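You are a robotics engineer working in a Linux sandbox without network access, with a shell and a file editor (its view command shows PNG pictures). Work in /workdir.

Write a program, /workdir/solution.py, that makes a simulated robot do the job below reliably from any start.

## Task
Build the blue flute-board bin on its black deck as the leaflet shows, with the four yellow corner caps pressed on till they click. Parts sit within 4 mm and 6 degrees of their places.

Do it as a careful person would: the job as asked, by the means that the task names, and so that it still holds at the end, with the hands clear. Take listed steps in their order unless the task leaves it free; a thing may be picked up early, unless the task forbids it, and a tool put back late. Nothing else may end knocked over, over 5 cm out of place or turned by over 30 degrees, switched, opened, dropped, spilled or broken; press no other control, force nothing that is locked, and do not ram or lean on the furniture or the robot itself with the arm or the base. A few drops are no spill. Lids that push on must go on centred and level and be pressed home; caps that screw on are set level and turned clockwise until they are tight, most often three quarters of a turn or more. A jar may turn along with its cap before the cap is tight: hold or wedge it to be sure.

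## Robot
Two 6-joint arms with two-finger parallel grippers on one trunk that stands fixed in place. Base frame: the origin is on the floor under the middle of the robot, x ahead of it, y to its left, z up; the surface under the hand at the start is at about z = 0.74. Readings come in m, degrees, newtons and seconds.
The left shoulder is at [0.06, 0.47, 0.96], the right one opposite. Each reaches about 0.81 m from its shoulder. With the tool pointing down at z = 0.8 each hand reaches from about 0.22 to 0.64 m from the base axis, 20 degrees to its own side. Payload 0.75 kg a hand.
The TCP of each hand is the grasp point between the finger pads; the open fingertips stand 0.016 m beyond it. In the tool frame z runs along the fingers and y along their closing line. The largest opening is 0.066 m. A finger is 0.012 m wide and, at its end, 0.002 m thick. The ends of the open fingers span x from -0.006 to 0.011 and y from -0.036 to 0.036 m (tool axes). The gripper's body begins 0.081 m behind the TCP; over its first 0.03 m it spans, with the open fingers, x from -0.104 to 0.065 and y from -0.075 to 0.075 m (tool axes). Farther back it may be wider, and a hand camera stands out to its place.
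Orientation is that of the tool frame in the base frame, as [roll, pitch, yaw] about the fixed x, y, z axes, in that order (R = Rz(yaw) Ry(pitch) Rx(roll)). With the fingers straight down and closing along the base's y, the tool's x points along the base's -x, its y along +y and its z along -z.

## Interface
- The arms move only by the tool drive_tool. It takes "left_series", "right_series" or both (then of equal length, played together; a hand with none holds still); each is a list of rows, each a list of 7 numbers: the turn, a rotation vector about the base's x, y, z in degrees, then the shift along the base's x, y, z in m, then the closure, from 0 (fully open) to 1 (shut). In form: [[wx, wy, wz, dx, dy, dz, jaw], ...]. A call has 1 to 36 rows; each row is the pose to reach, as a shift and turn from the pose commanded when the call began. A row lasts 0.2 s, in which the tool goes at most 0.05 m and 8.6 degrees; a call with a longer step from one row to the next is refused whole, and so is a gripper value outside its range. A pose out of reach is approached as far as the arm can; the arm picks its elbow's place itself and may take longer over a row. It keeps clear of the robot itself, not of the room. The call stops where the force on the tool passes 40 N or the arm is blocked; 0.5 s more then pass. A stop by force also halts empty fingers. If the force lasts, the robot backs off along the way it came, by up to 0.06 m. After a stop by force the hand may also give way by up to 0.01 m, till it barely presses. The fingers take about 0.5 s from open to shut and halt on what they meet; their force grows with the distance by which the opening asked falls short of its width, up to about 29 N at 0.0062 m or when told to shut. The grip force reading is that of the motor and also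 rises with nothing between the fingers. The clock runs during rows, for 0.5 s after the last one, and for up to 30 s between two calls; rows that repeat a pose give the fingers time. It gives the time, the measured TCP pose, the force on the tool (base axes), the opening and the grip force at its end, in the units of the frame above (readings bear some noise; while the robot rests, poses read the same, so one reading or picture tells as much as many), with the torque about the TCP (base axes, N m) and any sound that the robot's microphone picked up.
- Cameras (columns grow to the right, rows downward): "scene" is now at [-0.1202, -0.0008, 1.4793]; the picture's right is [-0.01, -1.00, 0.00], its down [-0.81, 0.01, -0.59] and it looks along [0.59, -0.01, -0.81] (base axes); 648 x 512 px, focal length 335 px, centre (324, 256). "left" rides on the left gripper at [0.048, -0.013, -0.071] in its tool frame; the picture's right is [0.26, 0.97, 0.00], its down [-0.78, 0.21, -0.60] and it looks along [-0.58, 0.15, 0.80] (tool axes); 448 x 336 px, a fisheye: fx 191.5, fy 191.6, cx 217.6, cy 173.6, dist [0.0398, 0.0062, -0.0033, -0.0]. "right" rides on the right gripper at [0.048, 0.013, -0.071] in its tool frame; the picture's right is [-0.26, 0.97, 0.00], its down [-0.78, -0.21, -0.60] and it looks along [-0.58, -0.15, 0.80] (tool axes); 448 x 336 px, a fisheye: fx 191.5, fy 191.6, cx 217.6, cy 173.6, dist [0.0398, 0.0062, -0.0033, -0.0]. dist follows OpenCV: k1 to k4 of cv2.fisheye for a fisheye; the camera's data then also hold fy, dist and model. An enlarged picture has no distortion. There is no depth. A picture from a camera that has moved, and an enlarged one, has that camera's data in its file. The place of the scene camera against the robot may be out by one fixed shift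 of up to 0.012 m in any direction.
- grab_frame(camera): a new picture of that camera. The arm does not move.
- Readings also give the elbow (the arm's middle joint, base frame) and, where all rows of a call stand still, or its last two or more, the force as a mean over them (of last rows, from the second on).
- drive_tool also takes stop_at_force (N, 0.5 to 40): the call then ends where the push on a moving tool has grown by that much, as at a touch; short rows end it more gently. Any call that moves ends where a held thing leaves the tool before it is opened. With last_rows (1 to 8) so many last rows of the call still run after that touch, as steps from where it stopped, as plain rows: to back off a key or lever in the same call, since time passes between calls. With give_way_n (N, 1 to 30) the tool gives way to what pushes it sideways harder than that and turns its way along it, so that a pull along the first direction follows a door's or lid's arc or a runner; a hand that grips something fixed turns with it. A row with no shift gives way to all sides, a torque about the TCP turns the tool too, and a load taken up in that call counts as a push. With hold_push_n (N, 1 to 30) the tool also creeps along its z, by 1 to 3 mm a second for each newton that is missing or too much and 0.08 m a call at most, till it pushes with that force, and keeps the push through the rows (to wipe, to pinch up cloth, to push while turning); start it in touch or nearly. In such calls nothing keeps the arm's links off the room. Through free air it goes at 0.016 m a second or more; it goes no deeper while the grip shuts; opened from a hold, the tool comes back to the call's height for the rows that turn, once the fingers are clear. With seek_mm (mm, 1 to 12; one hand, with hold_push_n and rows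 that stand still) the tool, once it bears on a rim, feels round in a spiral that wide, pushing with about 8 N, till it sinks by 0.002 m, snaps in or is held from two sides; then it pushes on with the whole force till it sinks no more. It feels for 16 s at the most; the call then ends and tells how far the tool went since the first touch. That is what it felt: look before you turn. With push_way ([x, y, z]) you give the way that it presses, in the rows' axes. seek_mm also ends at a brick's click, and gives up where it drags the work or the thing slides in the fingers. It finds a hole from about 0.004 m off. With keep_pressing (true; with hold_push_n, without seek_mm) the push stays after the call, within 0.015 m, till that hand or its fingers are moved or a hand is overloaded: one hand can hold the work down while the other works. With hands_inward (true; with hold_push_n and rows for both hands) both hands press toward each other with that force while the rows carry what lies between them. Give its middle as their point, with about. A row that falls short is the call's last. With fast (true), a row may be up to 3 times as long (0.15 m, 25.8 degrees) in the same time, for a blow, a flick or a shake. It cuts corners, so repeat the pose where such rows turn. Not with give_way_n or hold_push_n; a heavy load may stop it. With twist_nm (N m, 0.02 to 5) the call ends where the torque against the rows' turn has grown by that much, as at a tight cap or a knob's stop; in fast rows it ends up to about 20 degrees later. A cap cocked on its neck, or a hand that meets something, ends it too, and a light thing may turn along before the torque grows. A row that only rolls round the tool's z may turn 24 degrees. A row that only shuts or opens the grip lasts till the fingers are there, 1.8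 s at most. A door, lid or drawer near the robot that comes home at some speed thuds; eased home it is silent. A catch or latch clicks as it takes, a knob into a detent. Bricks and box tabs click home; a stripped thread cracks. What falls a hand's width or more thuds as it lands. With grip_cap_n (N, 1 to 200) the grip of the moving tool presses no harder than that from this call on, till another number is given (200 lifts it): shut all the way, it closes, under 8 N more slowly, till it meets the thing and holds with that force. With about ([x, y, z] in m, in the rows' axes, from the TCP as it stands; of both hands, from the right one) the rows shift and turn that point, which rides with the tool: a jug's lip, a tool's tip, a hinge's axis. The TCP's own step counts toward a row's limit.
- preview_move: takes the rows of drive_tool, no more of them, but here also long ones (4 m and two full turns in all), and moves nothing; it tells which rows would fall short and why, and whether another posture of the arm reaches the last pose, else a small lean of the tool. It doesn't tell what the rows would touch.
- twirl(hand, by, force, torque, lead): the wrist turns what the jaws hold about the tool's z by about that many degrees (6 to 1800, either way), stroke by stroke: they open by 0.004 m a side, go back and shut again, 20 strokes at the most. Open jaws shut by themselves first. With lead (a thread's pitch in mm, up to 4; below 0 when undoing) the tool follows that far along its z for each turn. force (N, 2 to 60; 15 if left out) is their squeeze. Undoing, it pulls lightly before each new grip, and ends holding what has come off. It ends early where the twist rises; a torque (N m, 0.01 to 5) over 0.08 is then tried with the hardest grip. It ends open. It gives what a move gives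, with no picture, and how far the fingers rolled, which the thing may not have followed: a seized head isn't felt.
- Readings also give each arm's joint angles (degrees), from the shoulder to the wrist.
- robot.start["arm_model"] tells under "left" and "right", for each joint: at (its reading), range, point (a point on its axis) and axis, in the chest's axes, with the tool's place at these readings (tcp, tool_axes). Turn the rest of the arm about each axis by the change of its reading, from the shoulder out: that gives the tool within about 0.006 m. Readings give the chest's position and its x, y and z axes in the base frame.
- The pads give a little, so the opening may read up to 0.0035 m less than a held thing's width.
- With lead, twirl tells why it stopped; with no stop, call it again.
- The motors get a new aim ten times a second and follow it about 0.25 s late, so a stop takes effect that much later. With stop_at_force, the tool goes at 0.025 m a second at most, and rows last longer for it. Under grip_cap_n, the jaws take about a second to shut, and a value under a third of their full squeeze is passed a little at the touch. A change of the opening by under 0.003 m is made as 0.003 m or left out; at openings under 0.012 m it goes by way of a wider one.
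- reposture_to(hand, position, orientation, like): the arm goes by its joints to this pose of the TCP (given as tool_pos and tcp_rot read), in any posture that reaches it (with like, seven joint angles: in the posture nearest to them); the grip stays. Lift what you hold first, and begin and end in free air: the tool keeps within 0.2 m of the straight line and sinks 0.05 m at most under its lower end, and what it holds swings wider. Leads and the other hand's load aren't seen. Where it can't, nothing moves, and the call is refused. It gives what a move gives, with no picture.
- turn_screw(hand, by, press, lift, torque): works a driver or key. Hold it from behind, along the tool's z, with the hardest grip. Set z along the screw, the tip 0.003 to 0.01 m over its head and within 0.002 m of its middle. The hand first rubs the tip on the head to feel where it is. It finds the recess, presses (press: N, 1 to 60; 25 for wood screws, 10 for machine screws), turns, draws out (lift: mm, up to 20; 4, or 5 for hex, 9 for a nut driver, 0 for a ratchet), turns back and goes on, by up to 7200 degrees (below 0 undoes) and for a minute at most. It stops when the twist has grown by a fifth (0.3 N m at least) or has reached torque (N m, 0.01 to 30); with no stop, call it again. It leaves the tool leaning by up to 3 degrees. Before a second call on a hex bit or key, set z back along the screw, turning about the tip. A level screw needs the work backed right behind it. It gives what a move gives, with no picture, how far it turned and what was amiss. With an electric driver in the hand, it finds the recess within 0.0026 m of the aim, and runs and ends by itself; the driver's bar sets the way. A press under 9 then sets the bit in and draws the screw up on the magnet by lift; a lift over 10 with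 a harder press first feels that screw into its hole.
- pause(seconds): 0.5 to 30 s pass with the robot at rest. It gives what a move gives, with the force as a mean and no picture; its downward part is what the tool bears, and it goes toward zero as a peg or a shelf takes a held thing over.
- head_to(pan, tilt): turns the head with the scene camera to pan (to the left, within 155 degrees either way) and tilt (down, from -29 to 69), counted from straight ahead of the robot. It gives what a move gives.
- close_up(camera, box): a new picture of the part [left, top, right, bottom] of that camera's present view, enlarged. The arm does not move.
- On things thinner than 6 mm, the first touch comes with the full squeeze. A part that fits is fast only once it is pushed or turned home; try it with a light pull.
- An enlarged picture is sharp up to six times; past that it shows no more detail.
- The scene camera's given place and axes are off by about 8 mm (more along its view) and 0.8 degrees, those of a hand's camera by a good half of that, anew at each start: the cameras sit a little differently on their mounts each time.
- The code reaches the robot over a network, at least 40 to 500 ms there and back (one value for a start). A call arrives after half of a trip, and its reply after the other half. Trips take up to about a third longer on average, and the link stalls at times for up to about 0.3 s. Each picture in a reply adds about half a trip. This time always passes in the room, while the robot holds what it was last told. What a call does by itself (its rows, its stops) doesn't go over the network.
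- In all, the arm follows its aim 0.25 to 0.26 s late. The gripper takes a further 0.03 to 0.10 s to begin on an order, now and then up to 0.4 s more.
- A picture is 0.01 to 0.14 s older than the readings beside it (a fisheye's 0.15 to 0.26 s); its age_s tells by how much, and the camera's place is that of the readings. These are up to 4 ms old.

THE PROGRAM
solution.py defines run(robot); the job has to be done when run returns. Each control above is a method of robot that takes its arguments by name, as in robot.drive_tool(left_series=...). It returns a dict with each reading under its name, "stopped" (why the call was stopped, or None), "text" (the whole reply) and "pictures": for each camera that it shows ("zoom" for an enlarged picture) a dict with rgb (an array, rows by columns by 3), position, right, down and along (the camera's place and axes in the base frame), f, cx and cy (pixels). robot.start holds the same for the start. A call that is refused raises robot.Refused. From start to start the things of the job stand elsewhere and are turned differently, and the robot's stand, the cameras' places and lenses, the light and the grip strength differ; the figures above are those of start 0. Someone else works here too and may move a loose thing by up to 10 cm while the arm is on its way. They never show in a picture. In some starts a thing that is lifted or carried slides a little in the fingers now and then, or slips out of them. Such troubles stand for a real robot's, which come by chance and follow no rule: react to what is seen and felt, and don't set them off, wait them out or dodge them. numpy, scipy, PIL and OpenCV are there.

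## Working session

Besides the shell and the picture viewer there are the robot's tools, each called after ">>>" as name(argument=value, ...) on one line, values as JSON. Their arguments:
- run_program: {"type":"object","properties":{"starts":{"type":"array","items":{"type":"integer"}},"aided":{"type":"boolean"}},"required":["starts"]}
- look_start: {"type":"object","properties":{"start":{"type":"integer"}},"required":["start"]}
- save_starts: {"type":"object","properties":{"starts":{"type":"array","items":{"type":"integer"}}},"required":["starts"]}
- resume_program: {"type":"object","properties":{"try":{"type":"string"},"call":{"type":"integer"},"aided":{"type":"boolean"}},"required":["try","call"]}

Start 0 reads:
t: 0.0
left_tool_pos: [0.3286, 0.1315, 1.059]
left_tcp_rot: [179.5, -0.5, 179.9]
left_ft_force: [-0.6, -0.2, 0.8]
left_moment: [0.03, 0.06, 0.01]
left_opening: 0.066
left_finger_force: 0.1
left_joint angles: [51.5, 15.1, 0.0, 70.2, 0.2, 95.4, 51.4]
left_elbow: [0.1436, 0.3639, 1.234]
right_tool_pos: [0.3887, -0.1545, 0.9832]
right_tcp_rot: [-179.4, -0.5, -180.0]
right_ft_force: [-0.9, 0.4, -0.6]
right_moment: [0.06, -0.05, -0.01]
right_opening: 0.066
right_finger_force: 0.0
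right_joint angles: [43.9, 20.5, 0.0, 76.6, -0.1, 83.7, 43.8]
right_elbow: [0.1759, -0.3589, 1.2201]
chest position: [-0.0001, -0.0, 0.9602]
chest axes: [[1.0, 0.0, 0.0], [0.0, 1.0, 0.0], [0.0, 0.0, 1.0]]
head pan, tilt: [-0.6, 53.6]
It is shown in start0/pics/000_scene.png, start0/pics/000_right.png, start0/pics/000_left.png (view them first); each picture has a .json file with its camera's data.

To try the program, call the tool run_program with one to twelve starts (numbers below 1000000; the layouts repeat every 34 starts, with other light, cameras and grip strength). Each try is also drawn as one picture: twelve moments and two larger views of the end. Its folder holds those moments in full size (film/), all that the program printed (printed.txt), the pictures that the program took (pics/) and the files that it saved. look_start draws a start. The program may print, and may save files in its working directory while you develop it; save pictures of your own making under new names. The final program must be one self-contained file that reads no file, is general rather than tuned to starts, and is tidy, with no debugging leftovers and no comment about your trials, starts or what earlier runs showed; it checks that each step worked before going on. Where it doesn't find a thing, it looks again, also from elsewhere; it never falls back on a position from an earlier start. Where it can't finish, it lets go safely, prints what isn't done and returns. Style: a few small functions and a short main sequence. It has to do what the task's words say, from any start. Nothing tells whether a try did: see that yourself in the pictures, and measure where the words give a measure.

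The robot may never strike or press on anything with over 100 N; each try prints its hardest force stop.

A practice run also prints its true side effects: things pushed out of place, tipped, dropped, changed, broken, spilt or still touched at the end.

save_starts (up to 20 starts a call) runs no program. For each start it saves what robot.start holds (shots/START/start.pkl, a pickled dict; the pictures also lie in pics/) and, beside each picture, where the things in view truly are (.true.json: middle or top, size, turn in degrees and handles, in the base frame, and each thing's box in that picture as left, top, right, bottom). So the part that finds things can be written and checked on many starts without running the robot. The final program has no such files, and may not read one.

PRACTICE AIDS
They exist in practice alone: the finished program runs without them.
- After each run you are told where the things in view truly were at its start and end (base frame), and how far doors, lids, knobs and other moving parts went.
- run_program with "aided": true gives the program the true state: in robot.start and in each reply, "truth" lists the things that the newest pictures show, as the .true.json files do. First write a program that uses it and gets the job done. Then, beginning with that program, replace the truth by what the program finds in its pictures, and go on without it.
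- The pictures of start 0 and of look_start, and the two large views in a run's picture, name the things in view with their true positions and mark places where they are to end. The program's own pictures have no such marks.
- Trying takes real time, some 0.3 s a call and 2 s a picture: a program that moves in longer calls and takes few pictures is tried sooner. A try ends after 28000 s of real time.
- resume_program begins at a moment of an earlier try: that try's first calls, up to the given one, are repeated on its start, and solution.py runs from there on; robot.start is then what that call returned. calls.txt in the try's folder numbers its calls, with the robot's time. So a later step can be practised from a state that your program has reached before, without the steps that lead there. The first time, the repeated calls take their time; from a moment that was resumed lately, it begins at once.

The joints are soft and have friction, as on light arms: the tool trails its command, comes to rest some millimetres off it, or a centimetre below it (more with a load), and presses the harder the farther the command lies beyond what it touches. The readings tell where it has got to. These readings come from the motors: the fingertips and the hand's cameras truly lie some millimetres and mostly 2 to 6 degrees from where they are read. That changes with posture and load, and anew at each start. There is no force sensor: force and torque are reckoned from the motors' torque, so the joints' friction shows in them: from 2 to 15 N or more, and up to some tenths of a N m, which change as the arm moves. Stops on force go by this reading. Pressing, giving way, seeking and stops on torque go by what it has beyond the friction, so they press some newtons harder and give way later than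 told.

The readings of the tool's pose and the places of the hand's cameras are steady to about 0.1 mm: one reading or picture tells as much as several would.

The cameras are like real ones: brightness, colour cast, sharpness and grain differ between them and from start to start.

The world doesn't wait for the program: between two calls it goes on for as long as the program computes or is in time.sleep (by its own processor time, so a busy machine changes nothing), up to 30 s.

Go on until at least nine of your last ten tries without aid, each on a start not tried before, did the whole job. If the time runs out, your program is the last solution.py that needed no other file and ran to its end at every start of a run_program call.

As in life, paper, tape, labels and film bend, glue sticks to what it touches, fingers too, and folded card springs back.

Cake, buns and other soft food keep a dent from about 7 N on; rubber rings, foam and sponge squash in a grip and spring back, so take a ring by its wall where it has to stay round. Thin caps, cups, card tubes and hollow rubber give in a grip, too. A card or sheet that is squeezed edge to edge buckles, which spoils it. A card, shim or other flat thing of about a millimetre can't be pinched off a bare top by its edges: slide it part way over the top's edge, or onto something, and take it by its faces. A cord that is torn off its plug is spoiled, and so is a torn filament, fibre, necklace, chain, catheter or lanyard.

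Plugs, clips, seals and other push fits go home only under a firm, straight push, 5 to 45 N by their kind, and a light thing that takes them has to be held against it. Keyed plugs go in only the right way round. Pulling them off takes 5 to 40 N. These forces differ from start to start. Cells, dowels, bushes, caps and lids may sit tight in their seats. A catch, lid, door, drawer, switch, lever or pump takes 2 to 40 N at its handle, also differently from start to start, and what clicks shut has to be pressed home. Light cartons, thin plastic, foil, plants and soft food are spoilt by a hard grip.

```bash
cd /workdir; ls -laR . | head -50; cat start0/pics/*.json; nproc; free -g; python3 -c "import cv2, scipy, numpy; print(cv2.__version__, scipy.__version__, numpy.__version__)"
```

```text
.:
total 16
drwxr-xr-x  4 agent agent 4096 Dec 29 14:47 .
drwxr-xr-x 22 root  root  4096 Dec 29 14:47 ..
drwxr-xr-x  2 agent agent 4096 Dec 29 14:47 pics
drwxr-xr-x  3 agent agent 4096 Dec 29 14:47 start0

./pics:
total 8
drwxr-xr-x 2 agent agent 4096 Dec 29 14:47 .
drwxr-xr-x 4 agent agent 4096 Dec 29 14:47 ..

./start0:
total 12
drwxr-xr-x 3 agent agent 4096 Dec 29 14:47 .
drwxr-xr-x 4 agent agent 4096 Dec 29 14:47 ..
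drwxr-xr-x 2 agent agent 4096 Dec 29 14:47 pics

./start0/pics:
total 908
drwxr-xr-x 2 agent agent   4096 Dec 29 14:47 .
drwxr-xr-x 3 agent agent   4096 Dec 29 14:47 ..
-rw-r--r-- 1 agent agent    270 Jan  1  1970 000_left.json
-rw-r--r-- 1 agent agent 200806 Jan  1  1970 000_left.png
-rw-r--r-- 1 agent agent    273 Jan  1  1970 000_right.json
-rw-r--r-- 1 agent agent 207940 Jan  1  1970 000_right.png
-rw-r--r-- 1 agent agent    197 Jan  1  1970 000_scene.json
-rw-r--r-- 1 agent agent 492497 Jan  1  1970 000_scene.png
{"position": [0.2818, 0.1164, 1.1304], "right": [-0.2545, 0.967, 0.0099], "down": [0.7816, 0.1996, 0.591], "along": [0.5695, 0.1581, -0.8066], "f": 191.5, "cx": 217.6, "cy": 173.6, "fy": 191.6, "dist": [0.0398, 0.0062, -0.0033, -0.0], "model": "fisheye", "age_s": 0.205}{"position": [0.341, -0.1409, 1.0541], "right": [0.2555, 0.9668, -0.0129], "down": [0.7814, -0.1985, 0.5917], "along": [0.5695, -0.1612, -0.806], "f": 191.5, "cx": 217.6, "cy": 173.6, "fy": 191.6, "dist": [0.0398, 0.0062, -0.0033, -0.0], "model": "fisheye", "age_s": 0.171}{"position": [-0.1202, -0.0008, 1.4793], "right": [-0.0097, -1.0, 0.0], "down": [-0.805, 0.0078, -0.5932], "along": [0.5932, -0.0057, -0.8051], "f": 335.3, "cx": 324.0, "cy": 256.0, "age_s": 0.034}2
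               total        used        free      shared  buff/cache   available
Mem:               3           0           3           0           0           3
Swap:              0           0           0
4.12.0 1.16.1 2.3.5
```

View /workdir/start0/pics/000_scene.png

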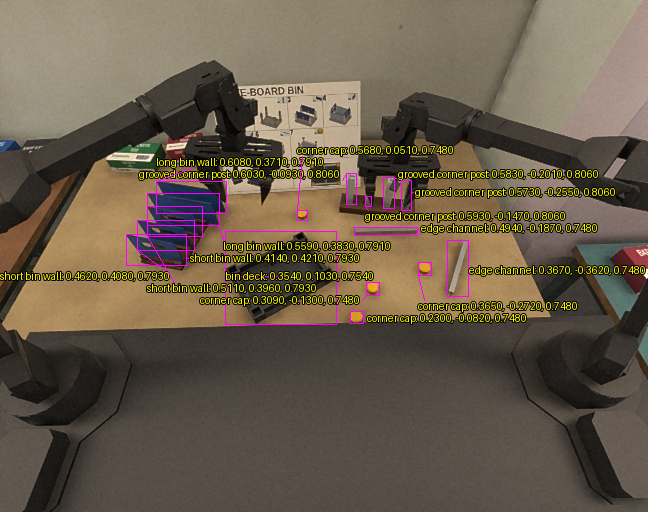

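View /workdir/start0/pics/000_right.png

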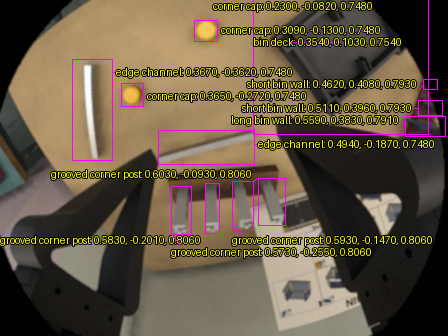

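View /workdir/start0/pics/000_left.png

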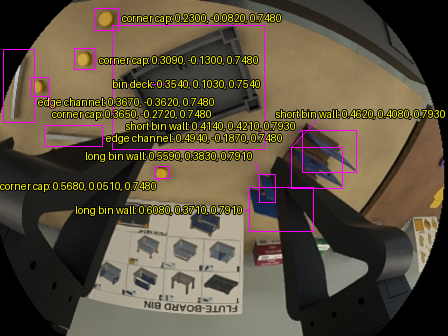

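>>> save_starts(starts=[0,1,2,3,4,5,6,7,8,9,10,11,12,13,14,15,16,17,18,19])

```text
shots/0: start.pkl, pics/000_scene.true.json, pics/000_right.true.json, pics/000_left.true.json
shots/1: start.pkl, pics/000_scene.true.json, pics/000_right.true.json, pics/000_left.true.json
shots/2: start.pkl, pics/000_scene.true.json, pics/000_right.true.json, pics/000_left.true.json
shots/3: start.pkl, pics/000_scene.true.json, pics/000_right.true.json, pics/000_left.true.json
shots/4: start.pkl, pics/000_scene.true.json, pics/000_right.true.json, pics/000_left.true.json
shots/5: start.pkl, pics/000_scene.true.json, pics/000_right.true.json, pics/000_left.true.json
shots/6: start.pkl, pics/000_scene.true.json, pics/000_right.true.json, pics/000_left.true.json
shots/7: start.pkl, pics/000_scene.true.json, pics/000_right.true.json, pics/000_left.true.json
shots/8: start.pkl, pics/000_scene.true.json, pics/000_right.true.json, pics/000_left.true.json
shots/9: start.pkl, pics/000_scene.true.json, pics/000_right.true.json, pics/000_left.true.json
shots/10: start.pkl, pics/000_scene.true.json, pics/000_right.true.json, pics/000_left.true.json
shots/11: start.pkl, pics/000_scene.true.json, pics/000_right.true.json, pics/000_left.true.json
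shots/12: start.pkl, pics/000_scene.true.json, pics/000_right.true.json, pics/000_left.true.json
shots/13: start.pkl, pics/000_scene.true.json, pics/000_right.true.json, pics/000_left.true.json
shots/14: start.pkl, pics/000_scene.true.json, pics/000_right.true.json, pics/000_left.true.json
shots/15: start.pkl, pics/000_scene.true.json, pics/000_right.true.json, pics/000_left.true.json
shots/16: start.pkl, pics/000_scene.true.json, pics/000_right.true.json, pics/000_left.true.json
shots/17: start.pkl, pics/000_scene.true.json, pics/000_right.true.json, pics/000_left.true.json
shots/18: start.pkl, pics/000_scene.true.json, pics/000_right.true.json, pics/000_left.true.json
shots/19: start.pkl, pics/000_scene.true.json, pics/000_right.true.json, pics/000_left.true.json
```

>>> look_start(start=1)

```text
t: 0.0
left_tool_pos: [0.3706, 0.194, 0.9889]
left_tcp_rot: [179.5, -0.4, -180.0]
left_ft_force: [0.4, -0.9, 0.0]
left_moment: [-0.02, 0.03, 0.0]
left_opening: 0.066
left_finger_force: 0.0
left_joint angles: [41.7, 12.3, 0.0, 87.6, -0.1, 80.7, 41.7]
left_elbow: [0.1509, 0.389, 1.2398]
right_tool_pos: [0.3151, -0.1616, 1.0584]
right_tcp_rot: [-179.5, -0.4, -179.9]
right_ft_force: [0.0, -0.7, 0.6]
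right_moment: [0.05, 0.0, -0.02]
right_opening: 0.066
right_finger_force: 0.1
right_joint angles: [50.4, 8.4, 0.0, 79.7, 0.0, 92.6, 50.2]
right_elbow: [0.125, -0.3908, 1.248]
chest position: [0.0, 0.0, 0.96]
chest axes: [[1.0, -0.0002, 0.0], [0.0002, 1.0, 0.0], [0.0, 0.0, 1.0]]
head pan, tilt: [-0.2, 52.8]
pictures: runs/002_start1/pics/000_scene.png, runs/002_start1/pics/000_right.png, runs/002_start1/pics/000_left.png
```

```bash
cd /workdir; ls -R shots/0 runs; cat shots/0/pics/000_scene.true.json; echo; python3 -c "
import pickle
d=pickle.load(open('shots/0/start.pkl','rb'))
for k,v in d.items():
    if k=='pictures':
        for c,p in v.items(): print(c,{a:(b if a!='rgb' else b.shape) for a,b in p.items()})
    else: print(k,repr(v))
"
```

```text
runs:
002_start1

runs/002_start1:
pics

runs/002_start1/pics:
000_left.json
000_left.png
000_right.json
000_right.png
000_scene.json
000_scene.png

shots/0:
pics
start.pkl

shots/0/pics:
000_left.json
000_left.png
000_left.true.json
000_right.json
000_right.png
000_right.true.json
000_scene.json
000_scene.png
000_scene.true.json
{"time_s": 0.0, "things": [{"name": "bin deck", "centre": [0.354, 0.103, 0.754], "size": [0.229, 0.169, 0.028], "yaw": -59.0, "tilt": 0, "foot_top_z": [0.74, 0.768], "box": [225, 231, 336, 324]}, {"name": "grooved corner post", "centre": [0.603, -0.093, 0.806], "size": [0.02, 0.02, 0.121], "yaw": -101.0, "tilt": 0, "foot_top_z": [0.746, 0.867], "box": [346, 173, 356, 204]}, {"name": "grooved corner post", "centre": [0.593, -0.147, 0.806], "size": [0.02, 0.02, 0.121], "yaw": -11.0, "tilt": 0, "foot_top_z": [0.746, 0.867], "box": [365, 196, 371, 206]}, {"name": "grooved corner post", "centre": [0.583, -0.201, 0.806], "size": [0.02, 0.02, 0.121], "yaw": -101.0, "tilt": 0, "foot_top_z": [0.746, 0.867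], "box": [383, 177, 394, 208]}, {"name": "grooved corner post", "centre": [0.573, -0.255, 0.806], "size": [0.02, 0.02, 0.121], "yaw": -11.0, "tilt": 0, "foot_top_z": [0.746, 0.867], "box": [401, 180, 411, 210]}, {"name": "long bin wall", "centre": [0.559, 0.383, 0.791], "size": [0.189, 0.004, 0.087], "yaw": -104.0, "tilt": 0, "foot_top_z": [0.748, 0.835], "box": [147, 193, 219, 225]}, {"name": "edge channel", "centre": [0.494, -0.187, 0.748], "size": [0.178, 0.012, 0.016], "yaw": -90.0, "tilt": 0, "foot_top_z": [0.74, 0.756], "box": [354, 227, 417, 235]}, {"name": "long bin wall", "centre": [0.608, 0.371, 0.791], "size": [0.189, 0.004, 0.087], "yaw": -104.0, "tilt": 0, "foot_top_z": [0.748, 0.835], "box": [156, 181, 226, 213]}, {"name": "edge channel", "centre": [0.367, -0.362, 0.748], "size": [0.178, 0.012, 0.016], "yaw": 153.0, "tilt": 0, "foot_top_z": [0.74, 0.756], "box": [447, 240, 468, 296]}, {"name": "short bin wall", "centre": [0.414, 0.421, 0.793], "size": [0.129, 0.004, 0.09], "yaw": -104.0, "tilt": 0, "foot_top_z": [0.748, 0.837], "box": [126, 234, 186, 265]}, {"name": "short bin wall", "centre": [0.462, 0.408, 0.793], "size": [0.129, 0.004, 0.09], "yaw": -104.0, "tilt": 0, "foot_top_z": [0.748, 0.837], "box": [137, 220, 194, 250]}, {"name": "short bin wall", "centre": [0.511, 0.396, 0.793], "size": [0.129, 0.004, 0.09], "yaw": -104.0, "tilt": 0, "foot_top_z": [0.748, 0.837], "box": [147, 206, 202, 236]}, {"name": "corner cap", "centre": [0.568, 0.051, 0.748], "size": [0.03, 0.03, 0.016], "yaw": -56.0, "tilt": 0, "foot_top_z": [0.74, 0.756], "box": [297, 210, 307, 220]}, {"name": "corner cap", "centre": [0.309, -0.13, 0.748], "size": [0.03, 0.03, 0.016], "yaw": 13.0, "tilt": 0, "foot_top_z": [0.74, 0.756], "box": [366, 282, 379, 295]}, {"name": "corner cap",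 "centre": [0.365, -0.272, 0.748], "size": [0.03, 0.03, 0.016], "yaw": -27.0, "tilt": 0, "foot_top_z": [0.74, 0.756], "box": [418, 262, 431, 275]}, {"name": "corner cap", "centre": [0.23, -0.082, 0.748], "size": [0.03, 0.03, 0.016], "yaw": 13.0, "tilt": 0, "foot_top_z": [0.74, 0.756], "box": [350, 311, 363, 323]}]}
stopped None
text 't: 0.0\nleft_tool_pos: [0.3286, 0.1315, 1.059]\nleft_tcp_rot: [179.5, -0.5, 179.9]\nleft_ft_force: [-0.6, -0.2, 0.8]\nleft_moment: [0.03, 0.06, 0.01]\nleft_opening: 0.066\nleft_finger_force: 0.1\nleft_joint angles: [51.5, 15.1, 0.0, 70.2, 0.2, 95.4, 51.4]\nleft_elbow: [0.1436, 0.3639, 1.234]\nright_tool_pos: [0.3887, -0.1545, 0.9832]\nright_tcp_rot: [-179.4, -0.5, -180.0]\nright_ft_force: [-0.9, 0.4, -0.6]\nright_moment: [0.06, -0.05, -0.01]\nright_opening: 0.066\nright_finger_force: 0.0\nright_joint angles: [43.9, 20.5, 0.0, 76.6, -0.1, 83.7, 43.8]\nright_elbow: [0.1759, -0.3589, 1.2201]\nchest position: [-0.0001, -0.0, 0.9602]\nchest axes: [[1.0, 0.0, 0.0], [0.0, 1.0, 0.0], [0.0, 0.0, 1.0]]\nhead pan, tilt: [-0.6, 53.6]'
t 0.0
left_tool_pos [0.3286, 0.1315, 1.059]
left_tcp_rot [179.5, -0.5, 179.9]
left_ft_force [-0.6, -0.2, 0.8]
left_moment [0.03, 0.06, 0.01]
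left_opening 0.066
left_finger_force 0.1
left_joint angles [51.5, 15.1, 0.0, 70.2, 0.2, 95.4, 51.4]
left_elbow [0.1436, 0.3639, 1.234]
right_tool_pos [0.3887, -0.1545, 0.9832]
right_tcp_rot [-179.4, -0.5, -180.0]
right_ft_force [-0.9, 0.4, -0.6]
right_moment [0.06, -0.05, -0.01]
right_opening 0.066
right_finger_force 0.0
right_joint angles [43.9, 20.5, 0.0, 76.6, -0.1, 83.7, 43.8]
right_elbow [0.1759, -0.3589, 1.2201]
chest position [-0.0001, -0.0, 0.9602]
chest axes [[1.0, 0.0, 0.0], [0.0, 1.0, 0.0], [0.0, 0.0, 1.0]]
head pan, tilt [-0.6, 53.6]
scene {'position': array([-1.2020e-01, -8.0000e-04,  1.4793e+00]), 'right': array([-0.0097, -1.    ,  0.    ]), 'down': array([-0.805 ,  0.0078, -0.5932]), 'along': array([ 0.5932, -0.0057, -0.8051]), 'f': 335.3, 'cx': 324.0, 'cy': 256.0, 'age_s': 0.034, 'rgb': (512, 648, 3)}
right {'position': array([ 0.341 , -0.1409,  1.0541]), 'right': array([ 0.2555,  0.9668, -0.0129]), 'down': array([ 0.7814, -0.1985,  0.5917]), 'along': array([ 0.5695, -0.1612, -0.806 ]), 'f': 191.5, 'cx': 217.6, 'cy': 173.6, 'fy': 191.6, 'dist': array([ 0.0398,  0.0062, -0.0033, -0.    ]), 'model': 'fisheye', 'age_s': 0.171, 'rgb': (336, 448, 3)}
left {'position': array([0.2818, 0.1164, 1.1304]), 'right': array([-0.2545,  0.967 ,  0.0099]), 'down': array([0.7816, 0.1996, 0.591 ]), 'along': array([ 0.5695,  0.1581, -0.8066]), 'f': 191.5, 'cx': 217.6, 'cy': 173.6, 'fy': 191.6, 'dist': array([ 0.0398,  0.0062, -0.0033, -0.    ]), 'model': 'fisheye', 'age_s': 0.205, 'rgb': (336, 448, 3)}
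arm_model {'left': {'at': [51.52, 15.1, 0.0, 70.22, 0.15, 95.4, 51.38], 'range': [[-175.0, 175.0], [-104.0, 70.0], [0.0, 0.0], [2.0, 178.0], [-175.0, 175.0], [-105.0, 126.0], [-175.0, 175.0]], 'point': [[0.06, 0.47, -0.048], [0.06, 0.47, 0.0], [0.06, 0.47, 0.0], [0.1444, 0.3638, 0.2741], [0.2685, 0.2078, 0.2904], [0.3305, 0.1298, 0.2986], [0.3294, 0.1306, 0.1939]], 'axis': [[0.0, 0.0, -1.0], [0.7828, 0.6223, 0.0], [0.0, 0.0, 0.0], [0.7828, 0.6223, 0.0], [-0.6202, 0.7802, -0.0816], [0.7829, 0.6221, -0.0027], [0.0099, -0.0081, 0.9999]], 'slides': [False, False, False, False, False, False, False], 'tcp': [0.3286, 0.1314, 0.0989], 'tool_axes': [[-1.0, 0.0018, 0.0091], [0.0019, 1.0, 0.0081], [-0.0091, 0.0081, -0.9999]]}, 'right': {'at': [43.86, 20.51, 0.0, 76.62, -0.05, 83.68, 43.8], 'range': [[-175.0, 175.0], [-104.0, 70.0], [0.0, 0.0], [2.0, 178.0], [-175.0, 175.0], [-105.0, 126.0], [-175.0, 175.0]], 'point': [[0.06, -0.47, -0.0481], [0.06, -0.47, 0.0], [0.06, -0.47, 0.0], [0.176, -0.3585, 0.2601], [0.3191, -0.221, 0.2353], [0.3906, -0.1523, 0.2229], [0.3897, -0.1534, 0.1182]], 'axis': [[0.0, 0.0, 1.0], [-0.6929, 0.7211, 0.0], [0.0, 0.0, 0.0], [-0.6929, 0.7211, 0.0], [0.7155, 0.6875, -0.1241], [-0.6929, 0.721, -0.0009], [-0.0095, -0.0104, -0.9999]], 'slides': [False, False, False, False, False, False, False], 'tcp': [0.3888, -0.1544, 0.0232], 'tool_axes': [[-1.0, -0.0002, 0.0087], [-0.0003, 0.9999, -0.0104], [-0.0087, -0.0104, -0.9999]]}}
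```

View /workdir/runs/002_start1/pics/000_scene.png

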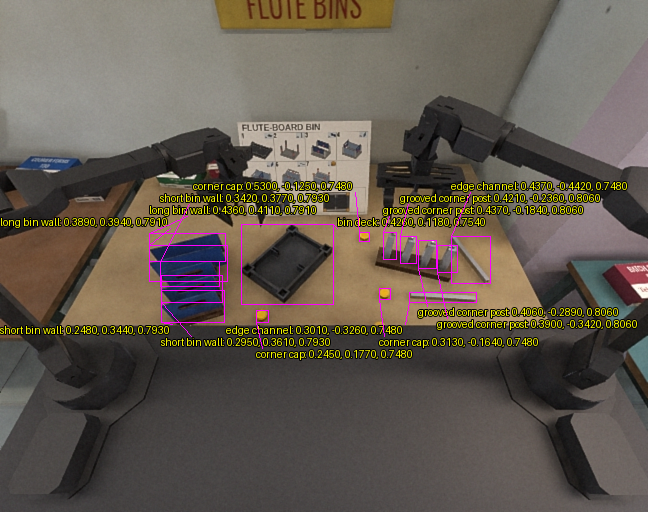

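```bash
cd /workdir; cat > solution.py <<'EOF'
import numpy as np
from PIL import Image
def run(robot):
    s=robot.start
    def rows(d,n): return [[0,0,0]+list(np.array(d)*(i+1)/n)+[0] for i in range(n)]
    l=np.array([0.25,0.55,1.1])-s['left_tool_pos']; r=np.array([0.25,-0.55,1.1])-s['right_tool_pos']
    o=robot.drive_tool(left_series=rows(l,14),right_series=rows(r,14))
    print(o['text']); print(o.keys(), o['pictures'].keys())
    o=robot.grab_frame(camera='scene')
    print(o['text']); print(o.keys())
    for box in [[230,110,380,225],[230,115,310,175],[300,115,380,175],[230,160,310,220],[300,160,380,220],[225,215,345,310],[135,220,255,330],[365,215,485,305],[190,0,420,100]]:
        o=robot.close_up(camera='scene',box=box)
        print(o['text'], {k:(v if k!='rgb' else v.shape) for k,v in o['pictures']['zoom'].items()})
EOF
```

```text
(no output)
```

>>> run_program(starts=[1], aided=true)

```text
start 1: the program ran to its end; ended at 5 s after 11 calls; force stops 0; side effects: none; picture: runs/003_start1/film.png
truly, at the start (base frame, m): bin deck middle [0.426, 0.118, 0.754], turned -37.0 degrees; grooved corner post middle [0.437, -0.184, 0.806], turned -107.0 degrees; grooved corner post middle [0.421, -0.236, 0.806], turned -17.0 degrees; grooved corner post middle [0.406, -0.289, 0.806], turned -107.0 degrees; grooved corner post middle [0.39, -0.342, 0.806], turned -17.0 degrees; long bin wall middle [0.389, 0.394, 0.791], turned -71.0 degrees; edge channel middle [0.301, -0.326, 0.748], turned 86.0 degrees; long bin wall middle [0.436, 0.411, 0.791], turned -71.0 degrees; edge channel middle [0.437, -0.442, 0.748], turned -162.0 degrees; short bin wall middle [0.248, 0.344, 0.793], turned -71.0 degrees; short bin wall middle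 [0.295, 0.361, 0.793], turned -71.0 degrees; short bin wall middle [0.342, 0.377, 0.793], turned -71.0 degrees; corner cap middle [0.245, 0.177, 0.748], turned -55.0 degrees; corner cap middle [0.209, -0.139, 0.748], turned -96.0 degrees; corner cap middle [0.313, -0.164, 0.748], turned 68.0 degrees; corner cap middle [0.53, -0.125, 0.748], turned -136.0 degrees
truly, at the end (base frame, m): bin deck middle [0.426, 0.118, 0.754], turned -37.0 degrees; grooved corner post middle [0.437, -0.184, 0.806], turned -107.0 degrees; grooved corner post middle [0.421, -0.236, 0.806], turned -17.0 degrees; grooved corner post middle [0.406, -0.289, 0.806], turned -107.0 degrees; grooved corner post middle [0.39, -0.342, 0.806], turned -17.0 degrees; long bin wall middle [0.389, 0.394, 0.791], turned -71.0 degrees; edge channel middle [0.301, -0.326, 0.748], turned 86.0 degrees; long bin wall middle [0.436, 0.411, 0.791], turned -71.0 degrees; edge channel middle [0.437, -0.442, 0.748], turned -162.0 degrees; short bin wall middle [0.248, 0.344, 0.793], turned -71.0 degrees; short bin wall middle [0.295, 0.361, 0.793], turned -71.0 degrees; short bin wall middle [0.342, 0.377, 0.793], turned -71.0 degrees; corner cap middle [0.245, 0.177, 0.748], turned -55.0 degrees; corner cap middle [0.209, -0.139, 0.748], turned -96.0 degrees; corner cap middle [0.313, -0.164, 0.748], turned 68.0 degrees; corner cap middle [0.53, -0.125, 0.748], turned -136.0 degrees
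{'position': array([-1.1900e-01, -3.0000e-04,  1.4806e+00]), 'right': array([-0.0036, -1.    ,  0.    ]), 'down': array([-0.7962,  0.0029, -0.605 ]), 'along': array([ 0.605 , -0.0022, -0.7962]), 'f': 2385.5, 'cx': 761.4, 'cy': 1155.1, 'age_s': 0.041, 'rgb': (512, 648, 3)}
8.10 times; it has an f, cx and cy of its own {'position': array([-1.1900e-01, -3.0000e-04,  1.4806e+00]), 'right': array([-0.0036, -1.    ,  0.    ]), 'down': array([-0.7962,  0.0029, -0.605 ]), 'along': array([ 0.605 , -0.0022, -0.7962]), 'f': 2385.5, 'cx': 194.4, 'cy': 1155.1, 'age_s': 0.025, 'rgb': (512, 648, 3)}
8.10 times; it has an f, cx and cy of its own {'position': array([-1.1900e-01, -3.0000e-04,  1.4806e+00]), 'right': array([-0.0036, -1.    ,  0.    ]), 'down': array([-0.7962,  0.0029, -0.605 ]), 'along': array([ 0.605 , -0.0022, -0.7962]), 'f': 2385.5, 'cx': 761.4, 'cy': 790.6, 'age_s': 0.032, 'rgb': (512, 648, 3)}
8.10 times; it has an f, cx and cy of its own {'position': array([-1.1900e-01, -3.0000e-04,  1.4806e+00]), 'right': array([-0.0036, -1.    ,  0.    ]), 'down': array([-0.7962,  0.0029, -0.605 ]), 'along': array([ 0.605 , -0.0022, -0.7962]), 'f': 2385.5, 'cx': 194.4, 'cy': 790.6, 'age_s': 0.048, 'rgb': (512, 648, 3)}
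5.39 times; it has an f, cx and cy of its own {'position': array([-1.1900e-01, -3.0000e-04,  1.4806e+00]), 'right': array([-0.0036, -1.    ,  0.    ]), 'down': array([-0.7962,  0.0029, -0.605 ]), 'along': array([ 0.605 , -0.0022, -0.7962]), 'f': 1587.3, 'cx': 534.2, 'cy': 221.0, 'age_s': 0.022, 'rgb': (512, 648, 3)}
4.65 times; it has an f, cx and cy of its own {'position': array([-1.1900e-01, -3.0000e-04,  1.4806e+00]), 'right': array([-0.0036, -1.    ,  0.    ]), 'down': array([-0.7962,  0.0029, -0.605 ]), 'along': array([ 0.605 , -0.0022, -0.7962]), 'f': 1370.8, 'cx': 924.4, 'cy': 167.6, 'age_s': 0.039, 'rgb': (512, 648, 3)}
5.40 times; it has an f, cx and cy of its own {'position': array([-1.1900e-01, -3.0000e-04,  1.4806e+00]), 'right': array([-0.0036, -1.    ,  0.    ]), 'down': array([-0.7962,  0.0029, -0.605 ]), 'along': array([ 0.605 , -0.0022, -0.7962]), 'f': 1590.4, 'cx': -221.4, 'cy': 234.4, 'age_s': 0.046, 'rgb': (512, 648, 3)}
2.82 times; it has an f, cx and cy of its own {'position': array([-1.1900e-01, -3.0000e-04,  1.4806e+00]), 'right': array([-0.0036, -1.    ,  0.    ]), 'down': array([-0.7962,  0.0029, -0.605 ]), 'along': array([ 0.605 , -0.0022, -0.7962]), 'f': 829.8, 'cx': 377.5, 'cy': 721.3, 'age_s': 0.029, 'rgb': (512, 648, 3)}
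```

```bash
cd /workdir; ls -R runs/003_start1; cat runs/003_start1/printed.txt | cut -c1-400 | head -50; cat runs/003_start1/calls.txt
```

```text
runs/003_start1:
calls.txt
film
film.png
pics
printed.txt
solution.py

runs/003_start1/film:
00_0s.png
01_0s.png
02_0s.png
03_3s.png
04_3s.png
05_3s.png
06_3s.png
07_3s.png
08_3s.png
09_5s.png
10_5s.png
11_5s.png

runs/003_start1/pics:
000_left.json
000_left.png
000_right.json
000_right.png
000_scene.json
000_scene.png
002_scene.json
002_scene.png
003_zoom.json
003_zoom.png
004_zoom.json
004_zoom.png
005_zoom.json
005_zoom.png
006_zoom.json
006_zoom.png
007_zoom.json
007_zoom.png
008_zoom.json
008_zoom.png
009_zoom.json
009_zoom.png
010_zoom.json
010_zoom.png
011_zoom.json
011_zoom.png
t: 3.4
left_tool_pos: [0.2495, 0.5491, 1.1016]
left_tcp_rot: [-179.3, -0.8, 179.8]
left_ft_force: [-1.0, 0.5, -6.1]
left_moment: [0.11, -0.22, 0.02]
left_opening: 0.066
left_finger_force: 0.0
left_joint angles: [-23.0, -27.8, 0.0, 108.6, 0.3, 100.3, -23.2]
left_elbow: [-0.02, 0.436, 1.2529]
right_tool_pos: [0.2484, -0.5485, 1.1026]
right_tcp_rot: [179.5, -0.2, -179.8]
right_ft_force: [-6.1, 2.2, -7.9]
right_moment: [-0.1, -0.26, -0.02]
right_opening: 0.066
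right_finger_force: 0.0
right_joint angles: [-23.0, -28.4, 0.0, 108.7, 0.4, 100.0, -23.2]
right_elbow: [-0.0231, -0.4351, 1.2523]
left joints allow a turn about the tool's z of: [150.0, -190.0]
right joints allow a turn about the tool's z of: [190.0, -150.0]
chest position: [0.0, 0.0, 0.96]
chest axes: [[1.0, 0.0, 0.0], [0.0, 1.0, 0.0], [0.0, 0.0, 1.0]]
head pan, tilt: [-0.2, 52.8]
dict_keys(['stopped', 'text', 't', 'left_tool_pos', 'left_tcp_rot', 'left_ft_force', 'left_moment', 'left_opening', 'left_finger_force', 'left_joint angles', 'left_elbow', 'right_tool_pos', 'right_tcp_rot', 'right_ft_force', 'right_moment', 'right_opening', 'right_finger_force', 'right_joint angles', 'right_elbow', "left joints allow a turn about the tool's z of", "right joints allow a turn about 
taken
dict_keys(['stopped', 'text', 'taken', 'truth', 'pictures'])
4.32 times; it has an f, cx and cy of its own {'position': array([-1.1900e-01, -3.0000e-04,  1.4806e+00]), 'right': array([-0.0036, -1.    ,  0.    ]), 'down': array([-0.7962,  0.0029, -0.605 ]), 'along': array([ 0.605 , -0.0022, -0.7962]), 'f': 1272.3, 'cx': 406.1, 'cy': 638.3, 'age_s': 0.024, 'rgb': (512, 648, 3)}
8.10 times; it has an f, cx and cy of its own {'position': array([-1.1900e-01, -3.0000e-04,  1.4806e+00]), 'right': array([-0.0036, -1.    ,  0.    ]), 'down': array([-0.7962,  0.0029, -0.605 ]), 'along': array([ 0.605 , -0.0022, -0.7962]), 'f': 2385.5, 'cx': 761.4, 'cy': 1155.1, 'age_s': 0.041, 'rgb': (512, 648, 3)}
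8.10 times; it has an f, cx and cy of its own {'position': array([-1.1900e-01, -3.0000e-04,  1.4806e+00]), 'right': array([-0.0036, -1.    ,  0.    ]), 'down': array([-0.7962,  0.0029, -0.605 ]), 'along': array([ 0.605 , -0.0022, -0.7962]), 'f': 2385.5, 'cx': 194.4, 'cy': 1155.1, 'age_s': 0.025, 'rgb': (512, 648, 3)}
8.10 times; it has an f, cx and cy of its own {'position': array([-1.1900e-01, -3.0000e-04,  1.4806e+00]), 'right': array([-0.0036, -1.    ,  0.    ]), 'down': array([-0.7962,  0.0029, -0.605 ]), 'along': array([ 0.605 , -0.0022, -0.7962]), 'f': 2385.5, 'cx': 761.4, 'cy': 790.6, 'age_s': 0.032, 'rgb': (512, 648, 3)}
8.10 times; it has an f, cx and cy of its own {'position': array([-1.1900e-01, -3.0000e-04,  1.4806e+00]), 'right': array([-0.0036, -1.    ,  0.    ]), 'down': array([-0.7962,  0.0029, -0.605 ]), 'along': array([ 0.605 , -0.0022, -0.7962]), 'f': 2385.5, 'cx': 194.4, 'cy': 790.6, 'age_s': 0.048, 'rgb': (512, 648, 3)}
5.39 times; it has an f, cx and cy of its own {'position': array([-1.1900e-01, -3.0000e-04,  1.4806e+00]), 'right': array([-0.0036, -1.    ,  0.    ]), 'down': array([-0.7962,  0.0029, -0.605 ]), 'along': array([ 0.605 , -0.0022, -0.7962]), 'f': 1587.3, 'cx': 534.2, 'cy': 221.0, 'age_s': 0.022, 'rgb': (512, 648, 3)}
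4.65 times; it has an f, cx and cy of its own {'position': array([-1.1900e-01, -3.0000e-04,  1.4806e+00]), 'right': array([-0.0036, -1.    ,  0.    ]), 'down': array([-0.7962,  0.0029, -0.605 ]), 'along': array([ 0.605 , -0.0022, -0.7962]), 'f': 1370.8, 'cx': 924.4, 'cy': 167.6, 'age_s': 0.039, 'rgb': (512, 648, 3)}
5.40 times; it has an f, cx and cy of its own {'position': array([-1.1900e-01, -3.0000e-04,  1.4806e+00]), 'right': array([-0.0036, -1.    ,  0.    ]), 'down': array([-0.7962,  0.0029, -0.605 ]), 'along': array([ 0.605 , -0.0022, -0.7962]), 'f': 1590.4, 'cx': -221.4, 'cy': 234.4, 'age_s': 0.046, 'rgb': (512, 648, 3)}
2.82 times; it has an f, cx and cy of its own {'position': array([-1.1900e-01, -3.0000e-04,  1.4806e+00]), 'right': array([-0.0036, -1.    ,  0.    ]), 'down': array([-0.7962,  0.0029, -0.605 ]), 'along': array([ 0.605 , -0.0022, -0.7962]), 'f': 829.8, 'cx': 377.5, 'cy': 721.3, 'age_s': 0.029, 'rgb': (512, 648, 3)}
1 3.4 s drive_tool
2 3.5 s grab_frame
3 3.6 s close_up
4 3.8 s close_up
5 3.9 s close_up
6 4.1 s close_up
7 4.2 s close_up
8 4.3 s close_up
9 4.5 s close_up
10 4.6 s close_up
11 4.8 s close_up
```

View /workdir/runs/003_start1/film.png

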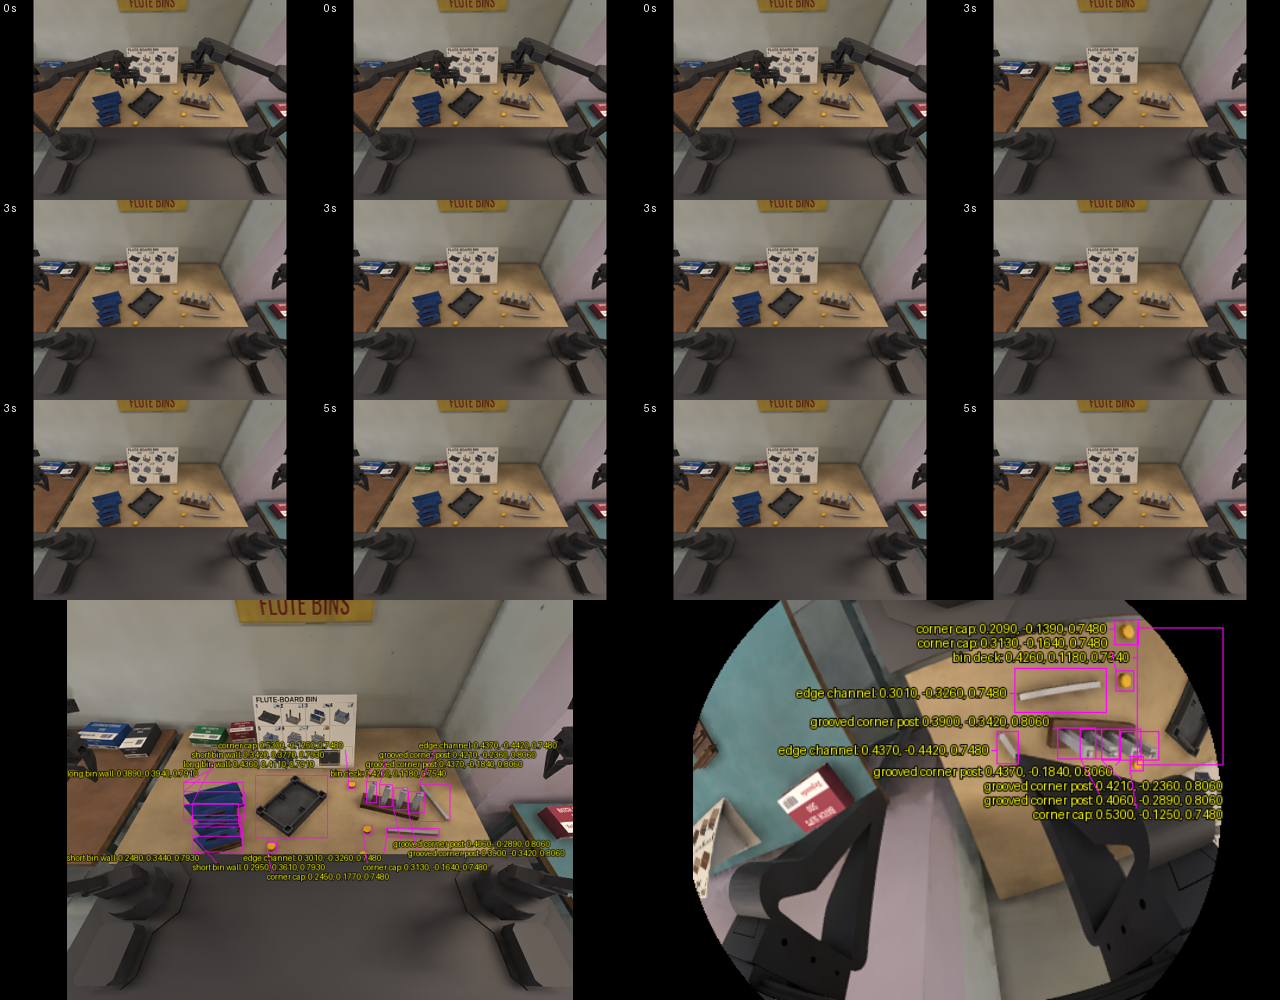

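```bash
cd /workdir; mkdir -p v; cat > mont.py <<'EOF'
import sys
from PIL import Image
def mont(files,out,cols=2,scale=1.0):
    ims=[Image.open(f).convert('RGB') if isinstance(f,str) else Image.fromarray(f) for f in files]
    w=max(i.width for i in ims);h=max(i.height for i in ims)
    w=int(w*scale);h=int(h*scale)
    rows=(len(ims)+cols-1)//cols
    M=Image.new('RGB',(w*cols,h*rows))
    for k,i in enumerate(ims):
        M.paste(i.resize((int(i.width*scale),int(i.height*scale)),Image.LANCZOS),((k%cols)*w,(k//cols)*h))
    M.save(out)
if __name__=='__main__':
    mont(sys.argv[4:],sys.argv[1],int(sys.argv[2]),float(sys.argv[3]))
EOF
cd runs/003_start1/pics; python3 /workdir/mont.py /workdir/v/a.png 2 1 004_zoom.png 005_zoom.png 006_zoom.png 007_zoom.png; python3 /workdir/mont.py /workdir/v/b.png 2 1 003_zoom.png 008_zoom.png 009_zoom.png 010_zoom.png
```

```text
(no output)
```

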